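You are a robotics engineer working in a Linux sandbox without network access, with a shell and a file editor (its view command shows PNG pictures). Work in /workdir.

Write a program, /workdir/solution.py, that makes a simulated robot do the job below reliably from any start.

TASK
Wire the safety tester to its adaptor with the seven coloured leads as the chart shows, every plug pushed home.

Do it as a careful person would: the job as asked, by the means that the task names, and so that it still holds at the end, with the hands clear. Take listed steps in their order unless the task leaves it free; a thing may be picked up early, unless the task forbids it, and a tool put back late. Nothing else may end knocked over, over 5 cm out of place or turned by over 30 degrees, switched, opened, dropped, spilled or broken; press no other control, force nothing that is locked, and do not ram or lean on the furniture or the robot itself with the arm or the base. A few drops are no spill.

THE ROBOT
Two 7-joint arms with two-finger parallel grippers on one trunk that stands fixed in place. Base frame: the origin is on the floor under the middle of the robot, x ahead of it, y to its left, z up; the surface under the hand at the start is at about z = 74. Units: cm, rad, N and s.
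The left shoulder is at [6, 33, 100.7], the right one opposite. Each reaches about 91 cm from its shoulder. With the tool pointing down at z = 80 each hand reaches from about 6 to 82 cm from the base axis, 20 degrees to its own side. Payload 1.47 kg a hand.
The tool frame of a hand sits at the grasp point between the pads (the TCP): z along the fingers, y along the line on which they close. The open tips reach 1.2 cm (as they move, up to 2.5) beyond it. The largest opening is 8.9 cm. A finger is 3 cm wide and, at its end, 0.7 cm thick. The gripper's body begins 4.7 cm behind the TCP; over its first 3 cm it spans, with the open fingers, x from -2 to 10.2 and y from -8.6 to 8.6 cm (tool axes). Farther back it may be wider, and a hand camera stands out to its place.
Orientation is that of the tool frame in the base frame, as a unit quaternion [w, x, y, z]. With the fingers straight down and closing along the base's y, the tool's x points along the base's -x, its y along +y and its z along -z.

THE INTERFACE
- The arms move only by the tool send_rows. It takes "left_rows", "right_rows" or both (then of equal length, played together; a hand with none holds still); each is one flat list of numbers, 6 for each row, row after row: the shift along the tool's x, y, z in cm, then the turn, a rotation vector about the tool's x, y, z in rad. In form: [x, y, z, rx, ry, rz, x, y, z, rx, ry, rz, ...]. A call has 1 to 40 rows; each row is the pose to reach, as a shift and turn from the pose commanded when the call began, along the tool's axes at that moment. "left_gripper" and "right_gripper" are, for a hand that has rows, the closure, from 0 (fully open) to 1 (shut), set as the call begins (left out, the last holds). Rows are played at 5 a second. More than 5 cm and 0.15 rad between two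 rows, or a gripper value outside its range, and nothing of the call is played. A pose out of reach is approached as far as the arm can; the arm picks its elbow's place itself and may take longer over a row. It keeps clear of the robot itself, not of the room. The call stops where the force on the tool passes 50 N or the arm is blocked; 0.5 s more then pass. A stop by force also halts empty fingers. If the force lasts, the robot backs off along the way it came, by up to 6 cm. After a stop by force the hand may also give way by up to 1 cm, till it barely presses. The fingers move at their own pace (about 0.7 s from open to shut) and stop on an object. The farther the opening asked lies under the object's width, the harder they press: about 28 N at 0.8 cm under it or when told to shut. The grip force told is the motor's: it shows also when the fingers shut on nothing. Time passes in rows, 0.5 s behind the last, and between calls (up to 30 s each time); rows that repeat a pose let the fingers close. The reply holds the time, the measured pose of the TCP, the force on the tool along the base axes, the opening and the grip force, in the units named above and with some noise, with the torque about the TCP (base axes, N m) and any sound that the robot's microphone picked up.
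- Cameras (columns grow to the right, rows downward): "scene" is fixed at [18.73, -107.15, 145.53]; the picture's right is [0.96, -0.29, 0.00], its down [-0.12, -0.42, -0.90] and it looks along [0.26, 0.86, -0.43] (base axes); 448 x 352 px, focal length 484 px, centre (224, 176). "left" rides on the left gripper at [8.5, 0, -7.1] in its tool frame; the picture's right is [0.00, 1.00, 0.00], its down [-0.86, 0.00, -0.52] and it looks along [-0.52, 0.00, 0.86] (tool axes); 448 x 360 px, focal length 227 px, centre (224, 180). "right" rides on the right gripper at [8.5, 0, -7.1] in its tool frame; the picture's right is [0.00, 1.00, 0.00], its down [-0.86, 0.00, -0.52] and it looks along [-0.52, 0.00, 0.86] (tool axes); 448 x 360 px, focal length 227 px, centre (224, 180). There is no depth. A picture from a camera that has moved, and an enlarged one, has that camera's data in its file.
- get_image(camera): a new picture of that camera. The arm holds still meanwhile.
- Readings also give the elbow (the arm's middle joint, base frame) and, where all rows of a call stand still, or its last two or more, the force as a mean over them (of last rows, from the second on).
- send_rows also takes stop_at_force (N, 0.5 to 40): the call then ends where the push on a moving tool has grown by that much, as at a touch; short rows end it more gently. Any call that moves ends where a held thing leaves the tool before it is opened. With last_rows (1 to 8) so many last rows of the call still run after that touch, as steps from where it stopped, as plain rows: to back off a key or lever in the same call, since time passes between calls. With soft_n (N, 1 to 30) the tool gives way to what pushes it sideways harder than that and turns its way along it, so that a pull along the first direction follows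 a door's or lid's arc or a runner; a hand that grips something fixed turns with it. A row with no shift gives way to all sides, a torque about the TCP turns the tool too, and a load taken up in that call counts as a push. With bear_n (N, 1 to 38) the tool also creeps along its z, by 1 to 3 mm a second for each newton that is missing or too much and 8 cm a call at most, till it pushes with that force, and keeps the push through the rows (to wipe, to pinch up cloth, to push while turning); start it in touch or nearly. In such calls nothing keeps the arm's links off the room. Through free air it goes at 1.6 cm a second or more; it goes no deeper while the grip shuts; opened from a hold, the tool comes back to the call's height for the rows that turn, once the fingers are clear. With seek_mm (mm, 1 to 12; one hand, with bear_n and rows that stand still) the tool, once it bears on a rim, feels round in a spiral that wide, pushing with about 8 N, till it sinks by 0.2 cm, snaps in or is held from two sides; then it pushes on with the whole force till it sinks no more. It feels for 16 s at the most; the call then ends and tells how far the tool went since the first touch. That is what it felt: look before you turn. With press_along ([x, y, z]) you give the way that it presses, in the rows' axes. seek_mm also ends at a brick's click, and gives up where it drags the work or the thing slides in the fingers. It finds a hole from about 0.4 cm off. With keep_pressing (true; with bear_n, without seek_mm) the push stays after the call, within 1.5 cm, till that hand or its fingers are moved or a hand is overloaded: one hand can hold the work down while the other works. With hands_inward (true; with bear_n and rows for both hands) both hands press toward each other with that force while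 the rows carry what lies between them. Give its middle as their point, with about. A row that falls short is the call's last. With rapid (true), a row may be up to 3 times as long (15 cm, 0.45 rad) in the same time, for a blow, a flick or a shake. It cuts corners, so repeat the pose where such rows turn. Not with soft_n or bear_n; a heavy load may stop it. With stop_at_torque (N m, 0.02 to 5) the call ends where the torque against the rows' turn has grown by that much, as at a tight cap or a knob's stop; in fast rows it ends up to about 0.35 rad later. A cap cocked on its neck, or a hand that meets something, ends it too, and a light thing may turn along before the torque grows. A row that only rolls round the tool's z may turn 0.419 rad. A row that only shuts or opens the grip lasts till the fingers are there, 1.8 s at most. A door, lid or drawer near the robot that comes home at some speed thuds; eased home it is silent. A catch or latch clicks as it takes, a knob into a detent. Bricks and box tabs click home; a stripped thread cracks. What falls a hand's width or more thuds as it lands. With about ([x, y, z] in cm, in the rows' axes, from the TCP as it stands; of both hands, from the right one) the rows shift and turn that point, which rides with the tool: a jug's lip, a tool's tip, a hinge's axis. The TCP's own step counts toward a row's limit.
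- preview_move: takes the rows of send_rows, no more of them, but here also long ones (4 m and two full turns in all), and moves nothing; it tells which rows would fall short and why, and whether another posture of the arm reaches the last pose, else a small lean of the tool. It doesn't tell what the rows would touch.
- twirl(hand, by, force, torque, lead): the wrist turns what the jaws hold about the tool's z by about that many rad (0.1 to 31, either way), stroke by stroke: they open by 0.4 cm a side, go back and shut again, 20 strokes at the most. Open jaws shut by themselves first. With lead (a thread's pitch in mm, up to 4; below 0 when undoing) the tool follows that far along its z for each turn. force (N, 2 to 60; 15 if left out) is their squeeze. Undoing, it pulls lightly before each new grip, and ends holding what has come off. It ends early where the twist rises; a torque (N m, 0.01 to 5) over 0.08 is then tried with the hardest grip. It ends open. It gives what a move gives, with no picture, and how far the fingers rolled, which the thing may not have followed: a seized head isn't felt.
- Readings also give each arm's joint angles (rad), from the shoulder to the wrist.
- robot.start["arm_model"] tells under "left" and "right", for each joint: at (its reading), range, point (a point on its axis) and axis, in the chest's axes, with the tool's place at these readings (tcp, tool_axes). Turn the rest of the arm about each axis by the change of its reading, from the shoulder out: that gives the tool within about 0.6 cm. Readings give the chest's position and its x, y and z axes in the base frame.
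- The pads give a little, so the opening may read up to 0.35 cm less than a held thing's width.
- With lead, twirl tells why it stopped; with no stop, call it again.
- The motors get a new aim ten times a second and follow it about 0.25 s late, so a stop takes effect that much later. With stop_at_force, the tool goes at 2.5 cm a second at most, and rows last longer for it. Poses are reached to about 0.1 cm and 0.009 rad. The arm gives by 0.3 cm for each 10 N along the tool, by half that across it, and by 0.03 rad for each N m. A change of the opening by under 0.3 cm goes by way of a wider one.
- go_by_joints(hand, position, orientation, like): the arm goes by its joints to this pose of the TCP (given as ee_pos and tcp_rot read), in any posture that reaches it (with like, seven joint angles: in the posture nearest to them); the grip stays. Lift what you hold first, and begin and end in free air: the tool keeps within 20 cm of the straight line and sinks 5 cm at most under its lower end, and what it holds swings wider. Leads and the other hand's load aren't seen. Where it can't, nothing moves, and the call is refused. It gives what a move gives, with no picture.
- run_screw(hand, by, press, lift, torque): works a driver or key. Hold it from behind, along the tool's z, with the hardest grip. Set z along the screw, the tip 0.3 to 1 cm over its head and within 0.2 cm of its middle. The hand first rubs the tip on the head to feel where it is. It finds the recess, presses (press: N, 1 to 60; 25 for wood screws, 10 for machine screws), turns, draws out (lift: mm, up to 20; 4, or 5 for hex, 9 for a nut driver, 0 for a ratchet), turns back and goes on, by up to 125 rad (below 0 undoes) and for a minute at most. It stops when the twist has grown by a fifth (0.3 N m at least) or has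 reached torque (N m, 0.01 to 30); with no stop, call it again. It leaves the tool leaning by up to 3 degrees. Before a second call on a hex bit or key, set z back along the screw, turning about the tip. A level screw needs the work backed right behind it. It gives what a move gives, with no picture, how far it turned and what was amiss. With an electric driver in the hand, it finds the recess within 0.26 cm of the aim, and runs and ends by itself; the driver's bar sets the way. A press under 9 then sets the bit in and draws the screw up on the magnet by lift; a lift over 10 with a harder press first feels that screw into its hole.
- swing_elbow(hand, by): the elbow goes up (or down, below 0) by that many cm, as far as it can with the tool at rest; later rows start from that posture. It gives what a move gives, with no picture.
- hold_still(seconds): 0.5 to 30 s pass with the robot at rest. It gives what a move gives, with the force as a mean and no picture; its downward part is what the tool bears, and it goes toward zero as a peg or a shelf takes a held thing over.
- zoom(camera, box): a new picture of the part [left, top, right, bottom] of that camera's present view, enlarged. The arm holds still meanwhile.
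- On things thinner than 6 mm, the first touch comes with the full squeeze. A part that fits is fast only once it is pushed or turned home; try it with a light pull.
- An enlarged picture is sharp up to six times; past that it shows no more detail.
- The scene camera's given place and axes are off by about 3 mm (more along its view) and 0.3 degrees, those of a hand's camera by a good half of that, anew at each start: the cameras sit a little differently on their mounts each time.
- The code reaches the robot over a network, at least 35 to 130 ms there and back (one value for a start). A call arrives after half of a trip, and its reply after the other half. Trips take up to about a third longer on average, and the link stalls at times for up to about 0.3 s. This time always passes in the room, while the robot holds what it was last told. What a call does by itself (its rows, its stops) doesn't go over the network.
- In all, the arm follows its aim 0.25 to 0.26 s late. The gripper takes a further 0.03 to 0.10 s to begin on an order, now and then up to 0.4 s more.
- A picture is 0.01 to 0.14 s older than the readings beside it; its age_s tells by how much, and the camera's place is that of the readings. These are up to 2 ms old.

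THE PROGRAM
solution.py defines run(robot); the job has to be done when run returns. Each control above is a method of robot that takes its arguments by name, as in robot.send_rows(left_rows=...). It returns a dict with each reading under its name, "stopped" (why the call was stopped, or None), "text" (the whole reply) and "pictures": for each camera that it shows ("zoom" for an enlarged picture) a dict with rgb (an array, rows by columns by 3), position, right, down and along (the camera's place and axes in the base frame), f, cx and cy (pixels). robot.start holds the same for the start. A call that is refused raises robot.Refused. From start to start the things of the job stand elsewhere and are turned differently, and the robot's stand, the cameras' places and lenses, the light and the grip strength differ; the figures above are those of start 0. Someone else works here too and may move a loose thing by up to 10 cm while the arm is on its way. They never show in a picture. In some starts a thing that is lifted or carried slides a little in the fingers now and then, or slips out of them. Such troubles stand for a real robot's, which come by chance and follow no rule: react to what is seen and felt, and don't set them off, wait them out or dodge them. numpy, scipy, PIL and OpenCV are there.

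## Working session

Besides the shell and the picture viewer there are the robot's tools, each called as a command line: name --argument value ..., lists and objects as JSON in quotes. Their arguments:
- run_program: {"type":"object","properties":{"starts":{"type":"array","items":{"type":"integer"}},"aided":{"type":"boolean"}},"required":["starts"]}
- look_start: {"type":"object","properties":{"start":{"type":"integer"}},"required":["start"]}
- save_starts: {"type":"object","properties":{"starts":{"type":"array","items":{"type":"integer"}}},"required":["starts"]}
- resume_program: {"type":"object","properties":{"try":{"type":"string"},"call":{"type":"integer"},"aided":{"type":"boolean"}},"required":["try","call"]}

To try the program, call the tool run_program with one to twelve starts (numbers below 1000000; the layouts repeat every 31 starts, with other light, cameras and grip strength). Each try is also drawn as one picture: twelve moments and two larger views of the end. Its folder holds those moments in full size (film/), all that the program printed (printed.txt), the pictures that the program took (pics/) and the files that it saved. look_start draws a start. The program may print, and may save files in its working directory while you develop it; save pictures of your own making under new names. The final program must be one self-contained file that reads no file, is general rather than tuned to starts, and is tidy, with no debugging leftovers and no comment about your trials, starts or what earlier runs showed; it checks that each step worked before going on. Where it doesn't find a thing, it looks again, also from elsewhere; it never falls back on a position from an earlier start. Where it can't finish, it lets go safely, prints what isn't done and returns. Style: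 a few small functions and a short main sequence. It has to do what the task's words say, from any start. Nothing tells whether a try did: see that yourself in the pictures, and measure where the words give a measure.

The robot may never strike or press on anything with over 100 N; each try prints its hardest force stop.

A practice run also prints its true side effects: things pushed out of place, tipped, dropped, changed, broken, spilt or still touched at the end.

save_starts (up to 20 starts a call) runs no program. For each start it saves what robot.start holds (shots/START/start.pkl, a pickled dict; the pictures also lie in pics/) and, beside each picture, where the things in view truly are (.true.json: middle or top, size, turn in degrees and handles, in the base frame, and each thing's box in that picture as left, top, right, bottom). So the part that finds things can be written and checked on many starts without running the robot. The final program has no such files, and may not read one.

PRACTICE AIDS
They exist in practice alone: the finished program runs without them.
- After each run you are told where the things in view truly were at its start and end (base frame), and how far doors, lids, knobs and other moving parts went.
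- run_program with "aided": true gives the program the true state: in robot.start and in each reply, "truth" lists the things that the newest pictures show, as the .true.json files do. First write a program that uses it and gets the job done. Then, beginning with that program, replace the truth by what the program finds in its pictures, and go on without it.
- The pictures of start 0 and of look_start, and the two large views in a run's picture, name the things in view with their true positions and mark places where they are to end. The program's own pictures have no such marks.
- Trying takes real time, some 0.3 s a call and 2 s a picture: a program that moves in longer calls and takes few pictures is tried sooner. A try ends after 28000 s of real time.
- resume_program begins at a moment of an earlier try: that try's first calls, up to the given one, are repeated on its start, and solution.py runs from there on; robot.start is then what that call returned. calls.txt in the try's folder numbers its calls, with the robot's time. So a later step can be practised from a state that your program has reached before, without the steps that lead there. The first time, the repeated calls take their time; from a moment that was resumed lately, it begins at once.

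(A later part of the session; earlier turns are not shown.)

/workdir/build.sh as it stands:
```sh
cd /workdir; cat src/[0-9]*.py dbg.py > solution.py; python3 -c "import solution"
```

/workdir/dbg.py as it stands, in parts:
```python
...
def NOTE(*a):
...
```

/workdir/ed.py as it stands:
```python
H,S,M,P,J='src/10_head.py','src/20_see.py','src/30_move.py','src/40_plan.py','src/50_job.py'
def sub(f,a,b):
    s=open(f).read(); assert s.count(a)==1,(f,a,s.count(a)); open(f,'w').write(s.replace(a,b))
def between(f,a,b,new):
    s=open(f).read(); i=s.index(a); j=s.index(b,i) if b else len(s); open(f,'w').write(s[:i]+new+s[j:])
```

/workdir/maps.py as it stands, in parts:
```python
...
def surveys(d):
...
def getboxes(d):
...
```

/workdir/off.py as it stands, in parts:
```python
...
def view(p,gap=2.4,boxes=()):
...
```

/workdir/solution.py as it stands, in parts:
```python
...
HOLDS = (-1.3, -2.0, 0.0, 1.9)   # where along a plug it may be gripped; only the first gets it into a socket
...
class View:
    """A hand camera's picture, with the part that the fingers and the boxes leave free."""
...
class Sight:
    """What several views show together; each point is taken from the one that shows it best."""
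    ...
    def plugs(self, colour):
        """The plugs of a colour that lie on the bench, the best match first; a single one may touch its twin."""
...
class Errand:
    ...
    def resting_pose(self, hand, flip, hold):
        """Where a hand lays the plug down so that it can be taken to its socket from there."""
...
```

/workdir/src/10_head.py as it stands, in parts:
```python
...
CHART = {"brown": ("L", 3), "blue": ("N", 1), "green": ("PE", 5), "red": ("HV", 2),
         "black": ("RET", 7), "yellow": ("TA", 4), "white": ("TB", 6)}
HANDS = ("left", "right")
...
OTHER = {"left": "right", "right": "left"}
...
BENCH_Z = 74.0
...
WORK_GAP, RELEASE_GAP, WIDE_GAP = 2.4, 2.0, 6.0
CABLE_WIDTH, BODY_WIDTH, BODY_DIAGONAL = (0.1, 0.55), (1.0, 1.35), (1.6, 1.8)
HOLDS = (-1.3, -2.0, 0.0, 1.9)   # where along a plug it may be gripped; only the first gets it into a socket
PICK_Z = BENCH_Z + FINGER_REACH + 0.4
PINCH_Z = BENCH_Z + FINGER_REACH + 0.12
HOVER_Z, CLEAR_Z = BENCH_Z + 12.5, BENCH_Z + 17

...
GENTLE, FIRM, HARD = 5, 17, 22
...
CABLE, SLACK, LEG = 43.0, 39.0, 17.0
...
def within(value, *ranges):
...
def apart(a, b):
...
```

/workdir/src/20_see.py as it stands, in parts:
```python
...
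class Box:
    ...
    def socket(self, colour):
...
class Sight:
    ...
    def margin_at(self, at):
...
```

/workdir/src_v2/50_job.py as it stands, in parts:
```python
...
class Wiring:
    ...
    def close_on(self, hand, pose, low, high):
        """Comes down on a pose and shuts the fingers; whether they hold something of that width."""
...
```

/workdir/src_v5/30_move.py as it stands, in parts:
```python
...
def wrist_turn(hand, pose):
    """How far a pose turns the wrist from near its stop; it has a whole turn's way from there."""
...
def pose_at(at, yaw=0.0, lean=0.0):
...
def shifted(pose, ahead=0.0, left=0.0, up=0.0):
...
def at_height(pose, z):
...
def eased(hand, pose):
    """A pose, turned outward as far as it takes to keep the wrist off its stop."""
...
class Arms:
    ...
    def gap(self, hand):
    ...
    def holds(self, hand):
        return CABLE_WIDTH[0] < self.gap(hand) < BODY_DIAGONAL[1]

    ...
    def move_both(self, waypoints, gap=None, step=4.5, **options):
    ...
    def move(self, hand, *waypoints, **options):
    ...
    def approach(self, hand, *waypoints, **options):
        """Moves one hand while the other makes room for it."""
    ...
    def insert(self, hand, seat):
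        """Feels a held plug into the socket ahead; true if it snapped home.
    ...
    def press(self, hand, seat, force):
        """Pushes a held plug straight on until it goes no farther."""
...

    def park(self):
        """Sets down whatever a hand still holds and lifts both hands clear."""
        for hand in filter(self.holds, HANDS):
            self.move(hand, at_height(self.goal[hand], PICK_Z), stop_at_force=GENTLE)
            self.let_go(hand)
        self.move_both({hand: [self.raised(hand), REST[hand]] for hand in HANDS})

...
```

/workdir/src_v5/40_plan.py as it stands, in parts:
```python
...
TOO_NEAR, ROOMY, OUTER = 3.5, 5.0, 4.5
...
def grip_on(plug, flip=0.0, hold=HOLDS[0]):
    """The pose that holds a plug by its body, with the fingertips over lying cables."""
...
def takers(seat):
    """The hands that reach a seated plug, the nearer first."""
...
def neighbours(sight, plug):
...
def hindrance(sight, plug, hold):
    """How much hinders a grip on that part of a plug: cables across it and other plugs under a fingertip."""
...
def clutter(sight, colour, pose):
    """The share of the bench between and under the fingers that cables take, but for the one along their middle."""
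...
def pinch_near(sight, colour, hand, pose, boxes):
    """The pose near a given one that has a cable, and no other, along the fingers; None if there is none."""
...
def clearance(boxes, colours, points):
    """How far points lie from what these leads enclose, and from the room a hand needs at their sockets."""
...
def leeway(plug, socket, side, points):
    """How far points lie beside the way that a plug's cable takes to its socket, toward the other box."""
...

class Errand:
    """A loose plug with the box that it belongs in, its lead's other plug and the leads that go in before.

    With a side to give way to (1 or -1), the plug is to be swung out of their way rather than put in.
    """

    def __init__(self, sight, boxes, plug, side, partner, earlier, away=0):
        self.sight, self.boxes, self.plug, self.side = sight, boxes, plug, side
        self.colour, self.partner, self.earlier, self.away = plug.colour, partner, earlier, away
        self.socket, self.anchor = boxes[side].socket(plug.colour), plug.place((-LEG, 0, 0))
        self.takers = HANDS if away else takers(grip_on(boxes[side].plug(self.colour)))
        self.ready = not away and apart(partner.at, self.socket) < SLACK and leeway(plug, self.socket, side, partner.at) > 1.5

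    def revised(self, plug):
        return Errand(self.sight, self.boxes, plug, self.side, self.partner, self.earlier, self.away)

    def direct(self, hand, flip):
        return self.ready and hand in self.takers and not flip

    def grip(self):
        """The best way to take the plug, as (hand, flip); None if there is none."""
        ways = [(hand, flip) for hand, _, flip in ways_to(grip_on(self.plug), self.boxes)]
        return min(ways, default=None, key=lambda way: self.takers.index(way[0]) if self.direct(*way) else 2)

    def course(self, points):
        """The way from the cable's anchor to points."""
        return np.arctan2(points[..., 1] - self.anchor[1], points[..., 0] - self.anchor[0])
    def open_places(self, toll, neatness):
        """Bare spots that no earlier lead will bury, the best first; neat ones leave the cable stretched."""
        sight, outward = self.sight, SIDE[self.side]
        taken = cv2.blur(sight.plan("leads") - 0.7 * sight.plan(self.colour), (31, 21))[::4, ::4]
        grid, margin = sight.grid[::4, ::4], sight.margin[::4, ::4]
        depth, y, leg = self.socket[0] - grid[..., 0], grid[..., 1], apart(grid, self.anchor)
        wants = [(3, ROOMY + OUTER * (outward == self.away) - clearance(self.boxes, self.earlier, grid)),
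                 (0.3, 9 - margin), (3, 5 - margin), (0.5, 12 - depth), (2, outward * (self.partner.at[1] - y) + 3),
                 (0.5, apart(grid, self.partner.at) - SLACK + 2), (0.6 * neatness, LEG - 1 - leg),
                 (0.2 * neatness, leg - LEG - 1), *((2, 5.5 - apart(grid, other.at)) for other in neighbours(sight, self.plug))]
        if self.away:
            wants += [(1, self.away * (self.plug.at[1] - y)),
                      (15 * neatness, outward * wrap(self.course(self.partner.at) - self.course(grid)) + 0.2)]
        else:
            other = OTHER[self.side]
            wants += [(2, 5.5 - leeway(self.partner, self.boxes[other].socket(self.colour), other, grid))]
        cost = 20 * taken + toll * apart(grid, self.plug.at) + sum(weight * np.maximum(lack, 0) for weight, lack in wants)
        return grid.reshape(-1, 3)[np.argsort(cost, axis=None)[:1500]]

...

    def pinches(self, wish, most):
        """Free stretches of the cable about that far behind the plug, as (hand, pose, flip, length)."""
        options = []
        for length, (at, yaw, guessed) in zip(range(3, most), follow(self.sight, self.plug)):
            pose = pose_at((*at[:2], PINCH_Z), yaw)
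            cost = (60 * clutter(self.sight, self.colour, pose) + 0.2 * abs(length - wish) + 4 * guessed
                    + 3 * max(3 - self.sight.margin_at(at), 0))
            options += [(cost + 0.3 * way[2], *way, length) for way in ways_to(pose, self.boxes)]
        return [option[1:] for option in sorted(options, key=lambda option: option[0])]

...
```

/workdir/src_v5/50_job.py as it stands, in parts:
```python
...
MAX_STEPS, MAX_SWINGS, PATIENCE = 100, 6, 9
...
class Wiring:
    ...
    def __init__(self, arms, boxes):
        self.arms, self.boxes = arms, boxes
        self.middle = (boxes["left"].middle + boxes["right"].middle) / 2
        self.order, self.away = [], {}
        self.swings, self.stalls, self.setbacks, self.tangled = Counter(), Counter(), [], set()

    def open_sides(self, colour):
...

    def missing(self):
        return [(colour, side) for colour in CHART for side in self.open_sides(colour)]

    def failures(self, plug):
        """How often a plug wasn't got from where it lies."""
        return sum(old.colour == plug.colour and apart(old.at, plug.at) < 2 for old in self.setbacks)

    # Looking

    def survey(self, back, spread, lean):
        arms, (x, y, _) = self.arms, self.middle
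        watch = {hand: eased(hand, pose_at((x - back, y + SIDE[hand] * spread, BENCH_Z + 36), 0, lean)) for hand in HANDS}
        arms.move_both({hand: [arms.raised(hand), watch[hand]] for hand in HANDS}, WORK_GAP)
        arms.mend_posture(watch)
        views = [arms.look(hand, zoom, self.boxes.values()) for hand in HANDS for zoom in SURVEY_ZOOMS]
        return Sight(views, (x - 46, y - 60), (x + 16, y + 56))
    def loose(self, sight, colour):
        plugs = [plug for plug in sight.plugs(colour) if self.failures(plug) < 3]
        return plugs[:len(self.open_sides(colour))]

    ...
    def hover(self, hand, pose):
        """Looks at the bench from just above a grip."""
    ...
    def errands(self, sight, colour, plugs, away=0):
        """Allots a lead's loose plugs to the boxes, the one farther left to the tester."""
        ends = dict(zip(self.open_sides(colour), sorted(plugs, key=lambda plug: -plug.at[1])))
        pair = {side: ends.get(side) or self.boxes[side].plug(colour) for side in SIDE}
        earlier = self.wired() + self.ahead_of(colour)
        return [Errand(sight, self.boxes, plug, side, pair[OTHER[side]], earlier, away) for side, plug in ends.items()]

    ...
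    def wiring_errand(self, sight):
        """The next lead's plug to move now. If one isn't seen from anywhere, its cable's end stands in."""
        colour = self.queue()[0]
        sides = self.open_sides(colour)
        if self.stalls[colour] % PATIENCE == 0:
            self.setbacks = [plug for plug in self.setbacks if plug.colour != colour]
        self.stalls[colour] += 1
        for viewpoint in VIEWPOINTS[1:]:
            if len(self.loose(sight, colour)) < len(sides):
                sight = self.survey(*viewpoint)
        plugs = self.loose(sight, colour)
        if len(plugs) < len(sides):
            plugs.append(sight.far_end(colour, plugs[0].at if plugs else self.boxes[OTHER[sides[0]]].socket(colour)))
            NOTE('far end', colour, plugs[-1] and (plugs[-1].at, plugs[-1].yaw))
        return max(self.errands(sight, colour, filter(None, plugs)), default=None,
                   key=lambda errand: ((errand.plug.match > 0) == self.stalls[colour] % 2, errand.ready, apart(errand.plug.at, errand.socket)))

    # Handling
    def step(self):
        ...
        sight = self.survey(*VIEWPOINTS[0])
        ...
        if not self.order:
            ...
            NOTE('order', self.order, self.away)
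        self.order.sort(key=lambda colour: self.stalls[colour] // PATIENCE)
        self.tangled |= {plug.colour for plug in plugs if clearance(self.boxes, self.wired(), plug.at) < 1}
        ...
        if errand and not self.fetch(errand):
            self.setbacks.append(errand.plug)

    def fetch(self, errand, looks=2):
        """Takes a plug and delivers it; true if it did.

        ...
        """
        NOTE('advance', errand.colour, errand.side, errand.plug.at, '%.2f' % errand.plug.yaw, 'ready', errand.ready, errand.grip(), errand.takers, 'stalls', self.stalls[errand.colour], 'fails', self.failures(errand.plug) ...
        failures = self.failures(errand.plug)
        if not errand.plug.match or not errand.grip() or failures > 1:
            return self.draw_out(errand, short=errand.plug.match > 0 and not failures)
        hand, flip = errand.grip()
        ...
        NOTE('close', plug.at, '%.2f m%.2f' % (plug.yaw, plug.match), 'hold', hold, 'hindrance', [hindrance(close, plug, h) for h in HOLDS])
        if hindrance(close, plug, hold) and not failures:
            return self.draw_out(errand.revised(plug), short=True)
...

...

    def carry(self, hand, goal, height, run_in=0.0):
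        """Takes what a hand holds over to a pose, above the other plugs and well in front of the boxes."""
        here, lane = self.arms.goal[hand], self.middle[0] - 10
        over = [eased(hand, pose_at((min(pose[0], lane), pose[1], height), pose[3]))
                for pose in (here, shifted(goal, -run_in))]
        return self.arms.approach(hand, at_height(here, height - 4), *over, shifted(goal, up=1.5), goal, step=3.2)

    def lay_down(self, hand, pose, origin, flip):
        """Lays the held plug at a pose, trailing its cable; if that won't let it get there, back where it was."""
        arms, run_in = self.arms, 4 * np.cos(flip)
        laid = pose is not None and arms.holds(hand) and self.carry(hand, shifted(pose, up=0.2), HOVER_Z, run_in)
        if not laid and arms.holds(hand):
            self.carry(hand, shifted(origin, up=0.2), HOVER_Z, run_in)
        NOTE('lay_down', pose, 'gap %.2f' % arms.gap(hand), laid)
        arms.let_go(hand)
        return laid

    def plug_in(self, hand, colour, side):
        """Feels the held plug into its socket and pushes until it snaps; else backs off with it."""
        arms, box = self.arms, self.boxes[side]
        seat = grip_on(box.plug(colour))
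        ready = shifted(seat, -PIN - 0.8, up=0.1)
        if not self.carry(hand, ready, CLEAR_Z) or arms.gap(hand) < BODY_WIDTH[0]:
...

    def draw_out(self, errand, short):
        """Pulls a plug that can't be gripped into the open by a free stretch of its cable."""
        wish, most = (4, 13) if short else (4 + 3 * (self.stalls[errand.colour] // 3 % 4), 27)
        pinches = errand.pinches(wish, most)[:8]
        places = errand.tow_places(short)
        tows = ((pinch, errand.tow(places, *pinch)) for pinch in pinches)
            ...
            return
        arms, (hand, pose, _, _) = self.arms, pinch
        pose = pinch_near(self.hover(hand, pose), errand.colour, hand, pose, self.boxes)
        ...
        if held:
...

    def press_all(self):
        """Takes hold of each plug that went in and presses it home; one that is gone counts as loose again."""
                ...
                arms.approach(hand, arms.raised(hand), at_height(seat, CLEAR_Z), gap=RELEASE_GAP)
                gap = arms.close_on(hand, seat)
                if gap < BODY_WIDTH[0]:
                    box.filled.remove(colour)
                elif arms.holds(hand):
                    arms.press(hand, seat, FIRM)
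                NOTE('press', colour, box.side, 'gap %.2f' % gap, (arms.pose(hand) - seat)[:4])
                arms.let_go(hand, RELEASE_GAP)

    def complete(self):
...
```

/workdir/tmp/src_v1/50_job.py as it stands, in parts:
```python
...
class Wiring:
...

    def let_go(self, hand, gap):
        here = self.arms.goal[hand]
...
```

```bash
cd /workdir && grep -n "press red left" runs/025_start63/log.txt; awk '/^1098 /,/^1112 /' runs/025_start63/log.txt | cut -c1-230; awk '/^1050 /,/^1066 /' runs/025_start63/log.txt | cut -c1-260
```

```text
1463:   # press red left gap 0.00 [ 0.15 -0.18  0.76  0.  ]
1098 t1783.6 r2794(2.2) complete>press_all>let_go>ask send n1  l [62.28, 4.16, 80.76] y0.01 F[-0.2, 1.9, 0.9] g1.98 j [ 0.7  1.5 -2.8] 
1099 t1788.2 r2798(4.2) complete>press_all>let_go>ask send n3 {'stop_at_force': 5} l [62.11, 4.04, 90.98] y0.01 F[-0.9, -0.5, 0.3] g1.97 j [ 0.7  1.4 -2.8] 
1100 t1789.3 r2799(0.5) complete>press_all>approach>ask send n2  l [61.92, 7.0, 90.92] y0.01 F[0.4, 0.1, -0.3] g1.97 j [ 0.7  1.5 -2.8] 
1101 t1790.5 r2799(0.7) complete>press_all>close_on>ask send n3  l [62.11, 6.9, 83.28] y0.01 F[0.2, -0.3, 0.3] g1.97 j [ 0.7  1.5 -2.8] 
1102 t1792.1 r2801(1.4) complete>press_all>close_on>ask send n1 {'stop_at_force': 5} l [62.01, 6.93, 80.81] y0.01 F[-0.4, -0.2, -0.3] g1.97 j [ 0.7  1.6 -2.8] 
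1103 t1793.2 r2803(2.5) complete>press_all>close_on>ask send n1  l [62.17, 6.75, 81.56] y0.01 F[-2.8, -0.4, 9.4] g0.00 j [ 0.7  1.6 -2.8] 
   # close_on gap 0.00 [-2.8, -0.4, 9.4]
   # press red left gap 0.00 [ 0.15 -0.18  0.76  0.  ]
1104 t1794.7 r2806(2.6) complete>press_all>let_go>ask send n1  l [62.18, 6.75, 81.55] y0.00 F[0.8, -0.3, 1.0] g1.99 j [ 0.7  1.6 -2.8] 
1105 t1799.3 r2808(2.3) complete>press_all>let_go>ask send n3 {'stop_at_force': 5} l [61.85, 7.05, 90.99] y0.00 F[0.4, 0.3, -0.5] g1.99 j [ 0.7  1.5 -2.8] 
1106 t1800.2 r2809(0.7) complete>press_all>approach>ask send n2  l [61.86, 9.75, 90.94] y0.00 F[-0.3, 0.5, 0.0] g1.99 j [ 0.6  1.5 -2.8] 
1107 t1801.5 r2810(0.8) complete>press_all>close_on>ask send n3  l [61.91, 9.88, 83.25] y0.01 F[0.3, 0.2, 0.7] g1.99 j [ 0.6  1.6 -2.9] 
1108 t1802.3 r2810(0.6) complete>press_all>close_on>trim>ask send n1  l [62.08, 9.63, 83.31] y0.00 F[0.9, -0.6, 0.0] g1.99 j [ 0.6  1.6 -2.9] 
1109 t1803.9 r2812(2.1) complete>press_all>close_on>ask send n1 {'stop_at_force': 5} l [62.0, 9.56, 80.79] y0.00 F[-0.8, -0.1, 1.8] g1.99 j [ 0.6  1.6 -2.9] 
1110 t1804.7 r2814(1.7) complete>press_all>close_on>trim>ask send n1  l [62.07, 9.68, 80.78] y0.00 F[-0.8, -2.6, 1.7] g1.99 j [ 0.6  1.6 -2.9] 
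1111 t1806.4 r2817(3.1) complete>press_all>close_on>ask send n1  l [62.16, 9.8, 80.74] y0.01 F[0.7, 1.1, 2.0] g1.21 j [ 0.6  1.6 -2.9] 
   # close_on gap 1.21 [0.7, 1.1, 2.0]
1112 t1808.5 r2821(4.1) complete>press_all>press>ask send n7 {'stop_at_force': 17} l [62.35, 9.77, 80.79] y0.01 F[-1.5, 1.8, 1.2] g1.19 j [ 0.6  1.6 -2.9] ["stopped in row 7 (left hand): the force on the tool changed by as much as
1050 zoom {'camera': 'right', 'box': [149, 170, 299, 290]} complete>step>fetch>take>inspect>ask
   # held own 0.99
1051 t1696.1 r2634(11.1) complete>step>fetch>take>ask send n4 {'stop_at_force': 5} r [50.87, -13.85, 79.64] y0.24 F[1.7, -0.4, 0.1] g1.21 j [ 0.4  2.2 -3. ] 
1052 t1700.0 r2652(18.2) te>step>fetch>plug_in>carry>approach>ask send n14 {'stop_at_force': 5} r [50.95, -13.88, 87.04] y0.24 F[1.4, 0.4, -1.3] g1.21 j [ 0.4  2.1 -3. ] ["stopped in row 4 (right hand): the force on the tool changed by as much as was asked; th
   # lost on the way gap 1.21 [1.4, 0.4, -1.3]
1053 t1705.1 r2683(30.5) e>step>fetch>lay_down>carry>approach>ask send n15 {'stop_at_force': 5} r [50.8, -15.44, 86.54] y0.13 F[2.3, 2.0, -2.8] g1.21 j [ 0.4  2.2 -2.9] ["stopped in row 6 (right hand): the force on the tool changed by as much as was asked; the
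1054 t1709.4 r2704(21.0) e>step>fetch>lay_down>carry>approach>ask send n9 {'stop_at_force': 5} l [35.73, 16.5, 109.87] y0.00 F[0.4, 1.1, 0.0] g2.40 j [ 0.7  2.3 -2.5] | r [50.42, -15.16, 86.35] y0.16 F[3.4, 1.3, -2.5] g1.21 j [ 0.4  2.2 -2.9] ["stopped in row 
   # lay_down [ 51.2  -25.91  76.9   -0.55   0.  ] gap 1.21 False
1055 t1710.7 r2708(3.6) complete>step>fetch>lay_down>let_go>ask send n1  r [50.42, -15.12, 86.34] y0.15 F[1.9, 1.8, -1.4] g2.36 j [ 0.4  2.2 -2.9] 
1056 t1712.0 r2711(3.3) complete>step>fetch>lay_down>let_go>ask send n4 {'stop_at_force': 5} r [50.61, -15.15, 87.26] y0.15 F[4.3, 2.1, -2.8] g2.33 j [ 0.4  2.1 -2.9] ["stopped in row 1 (right hand): the force on the tool changed by as much as was asked; the c
   # hooked 0
1057 t1713.4 r2714(3.1) complete>step>fetch>lay_down>let_go>ask send n1 {'stop_at_force': 17} r [51.08, -14.93, 87.88] y0.15 F[8.8, 4.2, -7.1] g5.93 j [ 0.4  2.1 -2.9] ["stopped in row 1 (right hand): the force on the tool changed by as much as was asked; the 
1058 t1714.4 r2716(2.2) complete>step>fetch>lay_down>let_go>ask send n4 {'stop_at_force': 5} r [51.09, -14.9, 87.86] y0.15 F[7.5, 4.6, -6.2] g5.93 j [ 0.4  2.1 -2.9] ["stopped in row 2 (right hand): the force on the tool changed by as much as was asked; the co
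   # hooked 0.8
1059 t1715.9 r2719(3.1) complete>step>fetch>lay_down>let_go>ask send n1 {'stop_at_force': 17} r [51.05, -14.77, 88.36] y0.21 F[11.1, 5.5, -9.1] g5.81 j [ 0.4  2.1 -3. ] ["stopped in row 1 (right hand): the force on the tool changed by as much as was asked; the
1060 t1717.0 r2722(2.6) complete>step>fetch>lay_down>let_go>ask send n4 {'stop_at_force': 5} r [51.06, -14.82, 88.14] y0.19 F[8.6, 4.1, -7.4] g5.85 j [ 0.4  2.1 -2.9] ["stopped in row 2 (right hand): the force on the tool changed by as much as was asked; the c
   # hooked -0.8
1061 t1718.6 r2725(3.6) complete>step>fetch>lay_down>let_go>ask send n7 {'stop_at_force': 17} r [51.46, -15.28, 88.33] y-0.24 F[12.4, 2.0, -8.6] g5.85 j [ 0.4  2.1 -2.5] ["stopped in row 6 (right hand): the force on the tool changed by as much as was asked; th
1062 t1719.8 r2729(3.1) complete>step>survey>ask send n7  l [35.43, 16.02, 110.21] y-0.01 F[-3.1, -2.4, 2.2] g2.40 j [ 0.8  2.2 -2.5] | r [50.6, -16.43, 92.98] y-0.21 F[-0.6, 1.2, 5.1] g2.41 j [ 0.4  2.2 -2.5] ['heard: pop', 'stopped in row 3 (right hand): the
1063 zoom {'camera': 'left', 'box': [15, 25, 240, 206]} complete>step>survey>ask
1064 zoom {'camera': 'left', 'box': [208, 25, 433, 206]} complete>step>survey>ask
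1065 zoom {'camera': 'right', 'box': [15, 25, 240, 206]} complete>step>survey>ask
1066 zoom {'camera': 'right', 'box': [208, 25, 433, 206]} complete>step>survey>ask
```

```bash
cd /workdir && python3 brief.py 025_start65 | cut -c1-140 | sed -n 1,50p; python3 brief.py 025_start66 | cut -c1-150 | sed -n 1,60p
```

```text
0/13 gre>L (62,32 -0.1) for bro l lay(57,35 0.2)
1/29 gre>R (62,26 -0.1) for bro l lay(59,30 0.2)
2/45 whi>L (58,20 -0.5) for bro lf lay(53,38 4.0)
3/63 whi>R (56,16 -0.6) for bro r lay(47,17 -1.0)
4/78 yel>R (58,-7 -0.5) for bro r lay(56,-12 -0.8)
5/94 yel>L (60,-2 -0.5) for bro r lay(56,-6 -0.8)
6/109 bro>L (57,8 0.2) l HOME
7/127 bro>R (62,5 -0.1) r HOME
8/146 yel>L (56,-3 -1.4) r lay(45,26 0.7)
9/163 yel>L (46,26 0.9) l noseek(-0.1,0.1,-0.3) HOME
10/185 yel>R (51,-4 -1.6) r HOME MEND
11/204 whi>L (54,40 0.7) nr l touch@209(close_on) lay(53,39 0.7)
12/220 whi>L (54,40 0.7) nr l lay(53,39 0.6)
13/236 whi>L (54,40 0.6) nr l lay(53,39 0.6)
14/251 whi>L (54,40 0.6) nr l lay(53,39 0.5)
15/268 whi>R (49,16 -0.7) nr r lay(44,8 -1.2)
16/285 whi>L (54,40 0.5) l noseek(-0.3,-0.1,-0.4) HOME
17/308 whi>R (44,6 -1.3) r HOME
18/325 gre>R (61,30 0.2) nr l lay(46,11 0.0)
19/341 gre>L (58,35 0.3) l HOME
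20/359 gre>R (47,11 -0.6) r HOME
21/378 bla>R (62,39 -0.0) nr l lay(46,12 0.0)
22/395 bla>L (62,43 0.6) l HOME
23/414 bla>R (47,12 -0.8) r HOME MEND
24/433 red>L (51,-12 0.2) l HOME
25/451 red>R (53,-16 -1.3) r HOME
26/470 blu>L (67,-31 0.1) nr r lay(42,3 0.4)
27/487 blu>R (60,-27 -0.7) r lay(43,-3 0.4)
28/503 blu>L (44,3 0.9) l HOME
29/522 blu>R (47,-2 -1.1) r lay(43,-2 -0.7)
30/537 blu>R (44,-3 -1.2) r lay(45,-7 -0.7)
31/554 blu>R (46,-8 -1.2) r lay(45,-7 -0.7)
32/570 blu>R (46,-8 -1.2) r lay(45,-7 -0.7) MEND
33/587 blu>R (46,-8 -1.2) r lay(45,-7 -0.7)
34/604 blu>R (46,-8 -1.2) r lay(45,-7 -0.7)
35/620 blu>R (46,-8 -1.1) r lay(45,-7 -0.7)
36/637 blu>R (46,-8 -1.2) r lay(45,-7 -0.7)
37/652 blu>R (46,-8 -1.1) r lay(45,-7 -0.7)
38/668 blu>R (46,-8 -1.1) r lay(45,-7 -0.7)
39/685 blu>R (46,-8 -1.1) r lay(45,-7 -0.7)
40/702 blu>R (46,-8 -1.1) r lay(45,-7 -0.7) MEND
41/720 blu>R (46,-8 -1.1) r lay(45,-7 -0.7)
42/735 blu>R (46,-8 -1.1) r lay(45,-7 -0.7)
43/751 blu>R (46,-7 -1.0) r lay(45,-7 -0.7)
44/767 blu>R (46,-8 -1.0) r lay(45,-7 -0.7)
45/784 blu>R (46,-8 -1.0) r lay(45,-7 -0.7)
46/801 blu>R (46,-8 -1.0) r lay(45,-7 -0.7)
47/817 blu>R (46,-8 -1.0) r lay(45,-7 -0.7)
48/832 blu>R (46,-8 -1.0) r lay(45,-7 -0.7)
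49/848 blu>R (46,-8 -1.0) r lay(45,-7 -0.7) MEND
0/14 red>R (55,-22 0.2) for bro r lay(50,-35 -0.7)
1/29 red>L (54,-17 0.2) for bro r lay(52,-28 -0.5)
2/44 gre>L (63,20 0.2) for bro l lay(55,28 0.9)
3/60 gre>R (64,15 0.2) for bro l lay(58,21 0.7)
4/77 whi>L (57,8 0.2) for bro l lay(49,17 1.0)
5/93 whi>R (58,3 0.2) for bro l HIND1100 hold0.0 lay(51,13 0.9)
6/110 yel>R (55,-11 -0.1) for bro r lay(52,-19 -0.6)
7/125 yel>L (56,-5 -0.1) for bro r THUD@134 lay(51,-12 -0.6)
8/141 bro>L (64,-3 -0.3) l HOME
9/159 bro>R (55,-8 1.6) l movedNone
10/166 bro>R (55,-8 1.6) l movedNone
11/173 bro>R (55,-8 1.6) l draw[8] notow e1.0
12/185 FAR bro>R (55,-7 1.2) l draw[8] notow e1.0
13/208 FAR bro>R (55,-6 1.3) l draw[8] notow e1.0 MEND
14/231 FAR bro>R (56,-7 1.0) l draw[8] notow e1.0
15/253 FAR bro>R (55,-6 1.2) l draw[8] notow e1.0
16/277 FAR bro>R (56,-7 0.9) l draw[8] notow e1.0
17/300 FAR bro>R (56,-7 0.8) l draw[8] notow e1.0 MEND
18/324 yel>L (52,-12 -0.4) l HIND1110 hold1.9 lay(55,-2 0.2)
19/341 bro>R (57,-9 0.8) for yel l lay(45,-25 -0.7)
20/356 yel>R (53,-19 -0.6) r HOME
21/375 bro>R (64,-19 3.0) for yel nohand draw[0] none
22/380 bro>R (64,-19 3.0) for yel nohand draw[0] none
23/385 bro>R (64,-19 3.0) for yel nohand draw[0] none
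24/390 yel>L (64,-5 0.5) l noseek(-0.6,-0.1,0.2) touch@405(press) HOME
25/412 whi>R (52,13 0.9) nr l lay(46,-15 -0.7)
26/427 whi>L (50,18 0.9) r HOME
27/443 whi>R (47,-15 -0.8) r noseek(-0.3,0.0,0.5) touch@457(press) lay(44,-17 -1.1)
28/467 whi>R (45,-18 -1.2) r touch@472(close_on) noseek(-0.6,0.1,0.3) touch@483(press) lay(47,-16 -1.1)
29/493 whi>R (48,-16 -1.2) r noseek(-0.4,-0.2,-0.0) HOME
30/515 gre>R (60,21 0.7) nr l lay(43,-5 -0.4)
31/531 gre>L (57,28 1.0) l HOME MEND
32/550 gre>R (44,-6 -1.1) r HOME
33/566 bla>R (62,26 0.2) nr l lay(48,3 -0.4)
34/582 bla>L (61,31 0.3) l HOME
35/599 bla>R (49,2 -0.9) r HOME
36/617 red>L (54,-28 -0.7) nr r lay(44,-3 0.4)
37/632 red>R (51,-36 -0.7) r HOME
38/648 red>L (46,-3 0.9) l HOME
39/667 blu>L (70,-36 -0.6) nr r lay(43,-7 0.4)
40/683 blu>R (64,-38 -0.9) r HOME
41/702 blu>L (44,-5 0.9) l HOME
42/719 bro>R (65,-19 -3.0) nohand draw[0] none
43/729 bro>R (64,-19 -3.1) nohand T draw[0] none
44/734 bro>R (64,-19 -3.1) nohand T draw[0] none
45/739 FAR bro>R (64,-20 -0.9) nohand T draw[8] notow e0.0
46/758 FAR bro>R (64,-20 -0.7) nohand T draw[8] notow e0.0
47/777 FAR bro>R (64,-20 -0.8) nohand T draw[8] notow e0.0
48/796 FAR bro>R (64,-20 -0.8) nohand T draw[8] notow e0.0
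49/815 FAR bro>R (64,-20 -0.8) nohand T draw[8] notow e0.0
50/834 FAR bro>R (64,-20 -0.8) nohand T draw[8] notow e0.0
51/853 bro>R (65,-19 -3.0) nohand T draw[0] none
52/863 bro>R (65,-19 -3.0) nohand T draw[0] none
53/873 bro>R (65,-19 -3.0) nohand T draw[0] none
54/883 FAR bro>R (64,-20 -0.8) nohand T draw[8] notow e0.0
55/902 FAR bro>R (64,-20 -0.8) nohand T draw[8] notow e0.0
56/921 FAR bro>R (64,-20 -0.8) nohand T draw[8] notow e0.0
57/940 FAR bro>R (64,-20 -0.8) nohand T draw[8] notow e0.0
58/959 FAR bro>R (64,-20 -0.8) nohand T draw[8] notow e0.0
59/978 FAR bro>R (64,-20 -0.7) nohand T draw[8] notow e0.0
```

```bash
cd /workdir && for d in runs/0{15,16,17,20,21,22,23,24,25}_*; do [ -f $d/log.txt ] || continue; m=$(grep -o "stalls [0-9]*" $d/log.txt | awk '{print $2}' | sort -n | tail -1); [ "${m:-0}" -ge 5 ] && echo "$d maxstalls $m $(tail -1 $d/printed.txt | cut -c1-80)"; done; grep -c "tangled True" runs/02[25]_*/log.txt | grep -v ":0"
```

```text
runs/015_start1 maxstalls 10 All fourteen plugs are home.
runs/015_start14 maxstalls 10 All fourteen plugs are home.
runs/015_start16 maxstalls 10 All fourteen plugs are home.
runs/015_start2 maxstalls 50 Not plugged in: green at the tester
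runs/015_start6 maxstalls 13 All fourteen plugs are home.
runs/015_start8 maxstalls 5 All fourteen plugs are home.
runs/022_start14 maxstalls 6 All fourteen plugs are home.
runs/022_start18 maxstalls 53 Not plugged in: red at the tester, red at the adaptor
runs/022_start30 maxstalls 8 All fourteen plugs are home.
runs/025_start63 maxstalls 34 Not plugged in: red at the tester, black at the adaptor
runs/025_start64 maxstalls 5 All fourteen plugs are home.
runs/025_start65 maxstalls 71 Not plugged in: blue at the adaptor
runs/025_start66 maxstalls 67 Not plugged in: brown at the adaptor
runs/025_start70 maxstalls 5 All fourteen plugs are home.
runs/025_start71 maxstalls 5 All fourteen plugs are home.
runs/022_start18/log.txt:55
runs/022_start2/log.txt:5
runs/022_start24/log.txt:2
runs/022_start30/log.txt:8
runs/025_start63/log.txt:39
runs/025_start64/log.txt:2
runs/025_start66/log.txt:57
runs/025_start71/log.txt:6
runs/025_start72/log.txt:6
```

```bash
cd /workdir && cat > tmp/e1.py <<'EOF'
import sys; sys.path.insert(0,'/workdir')
from ed import *
# Errand: remembers the spots where this lead was tried in vain
sub(P,'''    With a side to give way to (1 or -1), the plug is to be swung out of their way rather than put in.
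    """

    def __init__(self, sight, boxes, plug, side, partner, earlier, away=0):
        self.sight, self.boxes, self.plug, self.side = sight, boxes, plug, side
        self.colour, self.partner, self.earlier, self.away = plug.colour, partner, earlier, away
        self.socket, self.anchor = boxes[side].socket(plug.colour), plug.place((-LEG, 0, 0))
        self.takers = HANDS if away else takers(grip_on(boxes[side].plug(self.colour)))
        self.ready = not away and apart(partner.at, self.socket) < SLACK and leeway(plug, self.socket, side, partner.at) > 1.5

    def revised(self, plug):
        return Errand(self.sight, self.boxes, plug, self.side, self.partner, self.earlier, self.away)
''','''    With a side to give way to (1 or -1), the plug is to be swung out of their way rather than put in.
    Spots where the lead was already tried in vain are shunned.
    """

    def __init__(self, sight, boxes, plug, side, partner, earlier, tried, away=0):
        self.sight, self.boxes, self.plug, self.side, self.partner = sight, boxes, plug, side, partner
        self.colour, self.earlier, self.tried, self.away = plug.colour, earlier, tried, away
        self.socket, self.anchor = boxes[side].socket(plug.colour), plug.place((-LEG, 0, 0))
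        self.takers = HANDS if away else takers(grip_on(boxes[side].plug(self.colour)))
        self.ready = (not away and apart(partner.at, self.socket) < SLACK
                      and leeway(plug, self.socket, side, partner.at) > 1.5)
        self.failures = tries_at(tried, plug.at)

    def revised(self, plug):
        return Errand(self.sight, self.boxes, plug, self.side, self.partner, self.earlier, self.tried, self.away)
''')
sub(P,'''class Errand:
''','''def tries_at(tried, at):
    return sum(apart(spot, at) < 2 for spot in tried)


class Errand:
''')
between(P,'''        depth, y, leg = self.socket[0]''','''        if self.away:
''','''        depth, y, leg = self.socket[0] - grid[..., 0], grid[..., 1], apart(grid, self.anchor)
        poses = (*np.moveaxis(grid, -1, 0), self.course(grid))
        wants = [(3, ROOMY + OUTER * (outward == self.away) - clearance(self.boxes, self.earlier, grid)),
                 (0.3, 9 - margin), (3, 5 - margin), (0.5, 12 - depth), (2, outward * (self.partner.at[1] - y) + 3),
                 (0.5, apart(grid, self.partner.at) - SLACK + 2), (0.6 * neatness, LEG - 1 - leg),
                 (0.2 * neatness, leg - LEG - 1),
                 (20 * neatness, -np.max([wrist_turn(taker, poses) for taker in self.takers], 0)),
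                 *((2, 5.5 - apart(grid, other.at)) for other in neighbours(sight, self.plug)),
                 *((1.5, 5 - apart(grid, spot)) for spot in self.tried)]
''')
sub(P,'''    def pinches(self, wish, most):
        """Free stretches of the cable about that far behind the plug, as (hand, pose, flip, length)."""''',
'''    def pinches(self, most):
        """Free stretches of the cable up to that far behind the plug, as (hand, pose, flip, length)."""''')
sub(P,'''            cost = (60 * clutter(self.sight, self.colour, pose) + 0.2 * abs(length - wish) + 4 * guessed
                    + 3 * max(3 - self.sight.margin_at(at), 0))''','''            cost = (60 * clutter(self.sight, self.colour, pose) + 0.2 * abs(length - 4) + 4 * guessed
                    + 3 * max(3 - self.sight.margin_at(at), 0) + 6 * tries_at(self.tried, at))''')
# job
sub(J,'''        self.swings, self.stalls, self.setbacks, self.tangled = Counter(), Counter(), [], set()
''','''        self.swings, self.stalls, self.tangled = Counter(), Counter(), set()
        self.tried = {colour: [] for colour in CHART}
''')
between(J,'''    def failures(self, plug):''','''    # Looking''','')
sub(J,'''if self.failures(plug) < 3]''','''if tries_at(self.tried[colour], plug.at) < 3]''')
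sub(J,'''        return [Errand(sight, self.boxes, plug, side, pair[OTHER[side]], earlier, away) for side, plug in ends.items()]''',
'''        return [Errand(sight, self.boxes, plug, side, pair[OTHER[side]], earlier, self.tried[colour], away)
                for side, plug in ends.items()]''')
sub(J,'''            self.setbacks = [plug for plug in self.setbacks if plug.colour != colour]
''','''            self.tried[colour].clear()
''')
sub(J,'''        return max(self.errands(sight, colour, filter(None, plugs)), default=None,
                   key=lambda errand: ((errand.plug.match > 0) == self.stalls[colour] % 2, errand.ready, apart(errand.plug.at, errand.socket)))
''','''        return max(self.errands(sight, colour, filter(None, plugs)), default=None, key=lambda errand: (
            (errand.plug.match > 0) == self.stalls[colour] % 2,
            errand.ready, errand.ready or -errand.failures, apart(errand.plug.at, errand.socket)))
''')
sub(J,'''self.stalls[colour] // PATIENCE)''','''self.stalls[colour] // (2 * PATIENCE))''')
sub(J,'''            self.setbacks.append(errand.plug)''','''            errand.tried.append(errand.plug.at)''')
sub(J,'''"""Takes a plug and delivers it; true if it did.''','''"""Takes a plug and delivers it; true if it went home.''')
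sub(J,"'fails', self.failures(errand.plug)","'fails', errand.failures")
sub(J,'''        failures = self.failures(errand.plug)
        if not errand.plug.match or not errand.grip() or failures > 1:
            return self.draw_out(errand, short=errand.plug.match > 0 and not failures)''','''        if not errand.plug.match or not errand.grip() or errand.failures > 1:
            return self.draw_out(errand, short=errand.plug.match > 0 and not errand.failures)''')
sub(J,'''hindrance(close, plug, hold) and not failures:''','''hindrance(close, plug, hold) and not errand.failures:''')
between(J,'''    def carry(self''','''    def plug_in(self''','''    def carry(self, hand, goal, height, run_in=0.0):
        """Takes what a hand holds over to a pose, above the other plugs and well in front of the boxes.

        A tangled lead is kept low, so that it lifts no other.
        """
        here, lane = self.arms.goal[hand], self.middle[0] - 10
        height = LOW_Z if self.arms.wary else height
        over = [eased(hand, pose_at((min(pose[0], lane), pose[1], height), pose[3]))
                for pose in (here, shifted(goal, -run_in))]
        return self.arms.approach(hand, at_height(here, height - 4), *over, shifted(goal, up=1.5), goal, step=3.2)

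    def lay_down(self, hand, pose, origin, flip):
        """Lays the held plug at a pose, trailing its cable; if that won't let it get there, back where it was."""
        arms, run_in = self.arms, 4 * np.cos(flip)
        if not any(place is not None and arms.holds(hand) and self.carry(hand, shifted(place, up=0.2), HOVER_Z, run_in)
                   for place in (pose, origin)):
            NOTE('lay_down', pose, 'gap %.2f' % arms.gap(hand), False)
            arms.lower(hand)
        else: NOTE('lay_down', arms.goal[hand], 'gap %.2f' % arms.gap(hand), True)
        arms.let_go(hand)

''')
sub(J,'''        wish, most = (4, 13) if short else (4 + 3 * (self.stalls[errand.colour] // 3 % 4), 27)
        pinches = errand.pinches(wish, most)[:8]
''','''        pinches = errand.pinches(13 if short else 27)[:8]
''')
between(J,'''        arms, (hand, pose, _, _) = self.arms, pinch''','''    def press_all''','''        arms, (hand, spot, _, _) = self.arms, pinch
        pose = pinch_near(self.hover(hand, spot), errand.colour, hand, spot, self.boxes)
        held = pose is not None and within(arms.close_on(hand, pose), (CABLE_WIDTH, BODY_WIDTH[1]))
        arms.wary = True
        if not (held and arms.approach(hand, *path, step=1.5)):
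            errand.tried.append(spot[:3])
        NOTE('towed', held, 'evidence %.2f' % (pose is not None), arms.pose(hand), arms.reading['stopped'])
        arms.let_go(hand)

''')
sub(J,'''                gap = arms.close_on(hand, seat)
                if gap < BODY_WIDTH[0]:
                    box.filled.remove(colour)
                elif arms.holds(hand):
                    arms.press(hand, seat, FIRM)
                NOTE('press', colour, box.side, 'gap %.2f' % gap, (arms.pose(hand) - seat)[:4])
                arms.let_go(hand, RELEASE_GAP)
''','''                for depth in (0, 0.5):
                    there = arms.close_on(hand, shifted(seat, up=-depth)) > BODY_WIDTH[0]
                    if there and arms.holds(hand):
                        arms.press(hand, seat, FIRM)
                    NOTE('press', colour, box.side, 'gap %.2f' % arms.gap(hand), (arms.pose(hand) - seat)[:4])
                    arms.let_go(hand, RELEASE_GAP)
                    if there:
                        break
                else:
                    box.filled.remove(colour)
''')
sub(H,'''CABLE_WIDTH, BODY_WIDTH, BODY_DIAGONAL = (0.1, 0.55), (1.0, 1.35), (1.6, 1.8)''','''CABLE_WIDTH, BODY_WIDTH, BODY_DIAGONAL = 0.1, (1.0, 1.35), (1.6, 1.8)''')
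sub(H,'''HOVER_Z, CLEAR_Z = BENCH_Z + 12.5, BENCH_Z + 17''','''LOW_Z, HOVER_Z, CLEAR_Z = BENCH_Z + 10, BENCH_Z + 12.5, BENCH_Z + 17''')
sub(M,'''return CABLE_WIDTH[0] < self.gap''','''return CABLE_WIDTH < self.gap''')
sub(M,'''    def let_go(self''','''    def lower(self, hand):
        self.move(hand, at_height(self.goal[hand], PICK_Z + 0.2), stop_at_force=GENTLE)

    def let_go(self''')
sub(M,'''            self.move(hand, at_height(self.goal[hand], PICK_Z), stop_at_force=GENTLE)
            self.let_go''','''            self.lower(hand)
            self.let_go''')
EOF
python3 tmp/e1.py && sh build.sh && python3 fake.py runs/014_start13 1.2 6 | tail -5; sed -n '/def fetch/,/def take/p' src/50_job.py
```

```text
Not plugged in: brown at the tester, brown at the adaptor, blue at the tester, blue at the adaptor, green at the tester, green at the adaptor, red at the tester, red at the adaptor, black at the tester, black at the adaptor, yellow at the tester, yellow at the adaptor, white at the tester, white at the adaptor
    def fetch(self, errand, looks=2):
        """Takes a plug and delivers it; true if it went home.

        A hemmed-in plug is first drawn back a little, then gripped as best it can be, then drawn far out.
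        """
        NOTE('advance', errand.colour, errand.side, errand.plug.at, '%.2f' % errand.plug.yaw, 'ready', errand.ready, errand.grip(), errand.takers, 'stalls', self.stalls[errand.colour], 'fails', errand.failures, 'for', self.queue()[0], 'tangled', errand.colour in self.tangled)
        if not errand.plug.match or not errand.grip() or errand.failures > 1:
            return self.draw_out(errand, short=errand.plug.match > 0 and not errand.failures)
        hand, flip = errand.grip()
        close = self.hover(hand, eased(hand, grip_on(errand.plug, flip)))
        plug = min(close.plugs(errand.colour), key=lambda seen: apart(seen.at, errand.plug.at), default=None)
        if plug is None or apart(plug.at, errand.plug.at) > 3.5:
            NOTE('moved', plug and (plug.at, plug.yaw))
            return False
        if apart(plug.at, errand.plug.at) > 2 or abs(wrap(plug.yaw - errand.plug.yaw)) > 0.5:
            NOTE('moved', plug and (plug.at, plug.yaw))
            return looks > 1 and self.fetch(errand.revised(plug), looks - 1)
        grips = {hold: eased(hand, grip_on(plug, flip, hold)) for hold in HOLDS}
        hold = min((hold for hold in HOLDS if hold == HOLDS[0] or fits(hand, grips[hold], self.boxes)),
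                   key=lambda hold: hindrance(close, plug, hold))
        NOTE('close', plug.at, '%.2f m%.2f' % (plug.yaw, plug.match), 'hold', hold, 'hindrance', [hindrance(close, plug, h) for h in HOLDS])
        if hindrance(close, plug, hold) and not errand.failures:
            return self.draw_out(errand.revised(plug), short=True)
        if not self.take(hand, grips[hold], flip, hold, plug.colour):
            self.arms.let_go(hand)
            return False
        if hold == HOLDS[0] and errand.direct(hand, flip) and self.plug_in(hand, errand.colour, errand.side):
            return True
        return self.lay_down(hand, errand.resting_pose(hand, flip, hold), grips[hold], flip)

    def take(self, hand, grip, flip, hold, colour):
```

```bash
cd /workdir && cat > tmp/e2.py <<'EOF'
import sys; sys.path.insert(0,'/workdir')
from ed import *
sub(J,'errand.ready, errand.ready or -errand.failures,','errand.ready, -errand.failures,')
sub(J,'''        return self.arms.approach(hand, at_height(here, height - 4), *over, shifted(goal, up=1.5), goal, step=3.2)
''','''        lifted = at_height(here, max(height - 4, here[2] + 1.5))
        return self.arms.approach(hand, lifted, *over, shifted(goal, up=1.5), goal, step=3.2)
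''')
between(J,'''        if not any(place is not None''','''    def plug_in(self''','''        for place in (pose, origin):
            if place is not None and arms.holds(hand) and self.carry(hand, shifted(place, up=0.2), HOVER_Z, run_in):
                NOTE('lay_down', place, 'gap %.2f' % arms.gap(hand), place is pose)
                return arms.let_go(hand)
        NOTE('lay_down', pose, 'gap %.2f' % arms.gap(hand), False)
        return arms.set_down(hand)

''')
between(M,'''    def lower(self''','''    def let_go(self''','')
between(M,'''    def park(self''','''        self.move_both({hand: [self.raised''','''    def set_down(self, hand):
        """Lowers what a hand holds as far as it will go, and lets go."""
        if self.holds(hand):
            self.move(hand, at_height(self.goal[hand], PICK_Z), stop_at_force=GENTLE)
        self.let_go(hand)

    def park(self):
        """Sets down whatever a hand still holds and lifts both hands clear."""
        for hand in filter(self.holds, HANDS):
            self.set_down(hand)
''')
EOF
python3 tmp/e2.py && sh build.sh && python3 fake.py runs/014_start13 1.2 6 | tail -1 | cut -c1-80; python3 fake.py runs/014_start13 0.3 6 | tail -1 | cut -c1-80; python3 res.py 025_start65 537 5
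```

```text
Not plugged in: brown at the tester, brown at the adaptor, blue at the tester, b
Not plugged in: brown at the tester, brown at the adaptor, blue at the tester, b
{'left': ['brown', 'yellow', 'white', 'green', 'black', 'red', 'blue'], 'right': ['brown', 'yellow', 'white', 'green', 'black', 'red']}
```

```bash
cd /workdir && sh build.sh; cat maps.py; cat at.py | head -30
```

```text
"""python3 maps.py RUN first last | RUN a,b,c : top-down composites of each step's first survey -> tmp/a.png"""
import sys,re
from off import *
from tools_mont import mont
def surveys(d):
    sh=[(p,m) for p,m in shots(d) if 'survey' in m['why'] and '_errand' not in m['why']]
    return [sh[i:i+4] for i in range(0,len(sh)-3,4)]
def getboxes(d):
    sh=[s for s in shots(d) if 'locate_boxes' in s[1]['why']][-4:]
    if not sh: return getboxes('runs/'+open('tmp/last_boxes').read())
    b=spot_boxes([view(p) for p,_ in sh[:2]]); return {h:measure_box(view(sh[2+i][0]),b[h]) for i,h in enumerate(HANDS)}
def topdown(ss,c,cell=.2,W=43,z=74.6):
    vs=[view(p) for p,_ in ss]; g=lattice(np.arange(c[0]+6,c[0]-33,-cell),np.arange(c[1]+W,c[1]-W,-cell),z)[:,:,0]
    best=Sight(vs,(0,0),(1,1)).best(g); im=np.zeros(g.shape,np.uint8)
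    for i,v in enumerate(vs):
        for k in range(3): im[best==i,k]=v.sample(v.rgb[...,k],g[best==i])
    return im
if __name__=='__main__':
    d='runs/'+sys.argv[1]; b=getboxes(d); c=(b['left'].middle+b['right'].middle)/2; S=surveys(d)
    ks=list(range(int(sys.argv[2]),min(int(sys.argv[3]),len(S)))) if len(sys.argv)>3 else [int(k) for k in sys.argv[2].split(',')]
    cell=.2 if len(ks)>12 else .15
    mont([topdown(S[k],c,cell) for k in ks],'tmp/a.png',4 if len(ks)>12 else 3,1,['%d/%d'%(k,S[k][0][1]['n']) for k in ks]); print(len(S))
"""python3 at.py BATCH start:call,call ... : the last picture at or before each call, with the finger footprints of the next close_on"""
import sys,re
from off import *
from tools_mont import mont
ims=[];lab=[]
for a in sys.argv[2:]:
    s,cs=a.split(':'); d='runs/%s_start%s'%(sys.argv[1],s); sh=shots(d); L=open(d+'/log.txt').read().split('\n')
    for c in map(int,cs.split(',')):
        p,m=[x for x in sh if x[1]['n']<=c][-1]; v=view(p); im=v.rgb.astype(np.uint8).copy()
        for l in L:
            if re.match(r'\d+ t',l) and m['n']<int(l.split()[0])<=m['n']+2 and "stop_at_force" in l and 'close_on' in l:
                g=re.search(r'[lr] \[([-\d.]+), ([-\d.]+), ([-\d.]+)\] y([-\d.]+)',l); x,y,z,yaw=map(float,g.groups())
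                for sd in (1,-1):
                    q=np.array([x,y,74.4])+np.array([(-1.5,sd*1.2,0),(1.5,sd*1.2,0),(1.5,sd*1.9,0),(-1.5,sd*1.9,0)])@turned(yaw).T
                    cv2.polylines(im,[(v.project(q)).astype(np.int32)],True,(255,0,255),1)
                s+=' z%.1f'%z
        ims.append(im); lab.append('%s %d'%(s,m['n'])); s=s.split()[0]
cols=3 if len(ims)<=6 else 4 if len(ims)<=12 else 5 if len(ims)<=20 else 6
mont(ims,'tmp/a.png',cols,min(1,1700/448/cols),lab)
```

```bash
cd /workdir && cat > t20.py <<'EOF'
import sys
from maps import *
from solution import *
import solution
solution.NOTE=lambda *a:None
d='runs/025_start65'; b=getboxes(d); S=surveys(d); c=(b['left'].middle+b['right'].middle)/2
b['left'].filled=set(CHART); b['right'].filled=set(CHART)-{'blue'}
print(c, b['right'].socket('blue'), takers(grip_on(b['right'].plug('blue'))))
for k in (29,31):
    sight=Sight([view(p) if 0 else View(p,*VP(p,m),b.values()) for p,m in S[k]],(c[0]-46,c[1]-60),(c[0]+16,c[1]+56)) if 0 else Sight([view(p) for p,m in S[k]],(c[0]-46,c[1]-60),(c[0]+16,c[1]+56))
    plug=[p for p in sight.plugs('blue') if p.at[0]<55][0]; print(plug.at,plug.yaw)
    tried=[]
    for i in range(4):
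        e=Errand(sight,b,plug,'right',b['left'].plug('blue'),[x for x in CHART if x!='blue'],tried)
        p=e.resting_pose('right',0,HOLDS[0]); at=shifted(p,1.3)[:3]
        print('  ',p,'course %.2f'%e.course(at),'turn left %.2f'%wrist_turn('left',(*at,e.course(at))),'clear %.1f'%clearance(b,e.earlier,at)); tried.append(at)
EOF
python3 t20.py; python3 maps.py 025_start65 27,28,29,31
```

```text
[69.68  4.98 78.5 ] [69.81  1.32 78.5 ] ['left']
[47.2  -2.03 74.6 ] -1.098097245096172
   [46.5  16.42 76.9   0.44  0.  ] course 0.44 turn left 0.81 clear 5.6
   [43.98 13.01 76.9  -0.02  0.  ] course -0.02 turn left 0.45 clear 5.0
   [41.08 16.14 76.9   0.7   0.  ] course 0.98 turn left 1.40 clear 9.9
   [45.08 -6.98 76.9  -0.7   0.  ] course -1.26 turn left -0.47 clear 5.0
[46.04 -7.91 74.6 ] -1.2180972450961711
   [46.68 16.14 76.9   0.7   0.  ] course 0.87 turn left 1.24 clear 5.6
   [41.08 16.14 76.9   0.7   0.  ] course 1.36 turn left 1.78 clear 9.9
   [44.28 12.14 76.9   0.7   0.  ] course 0.77 turn left 1.24 clear 5.0
   [43.42  5.73 76.9  -0.62  0.  ] course -0.62 turn left 0.01 clear 4.9
100
```

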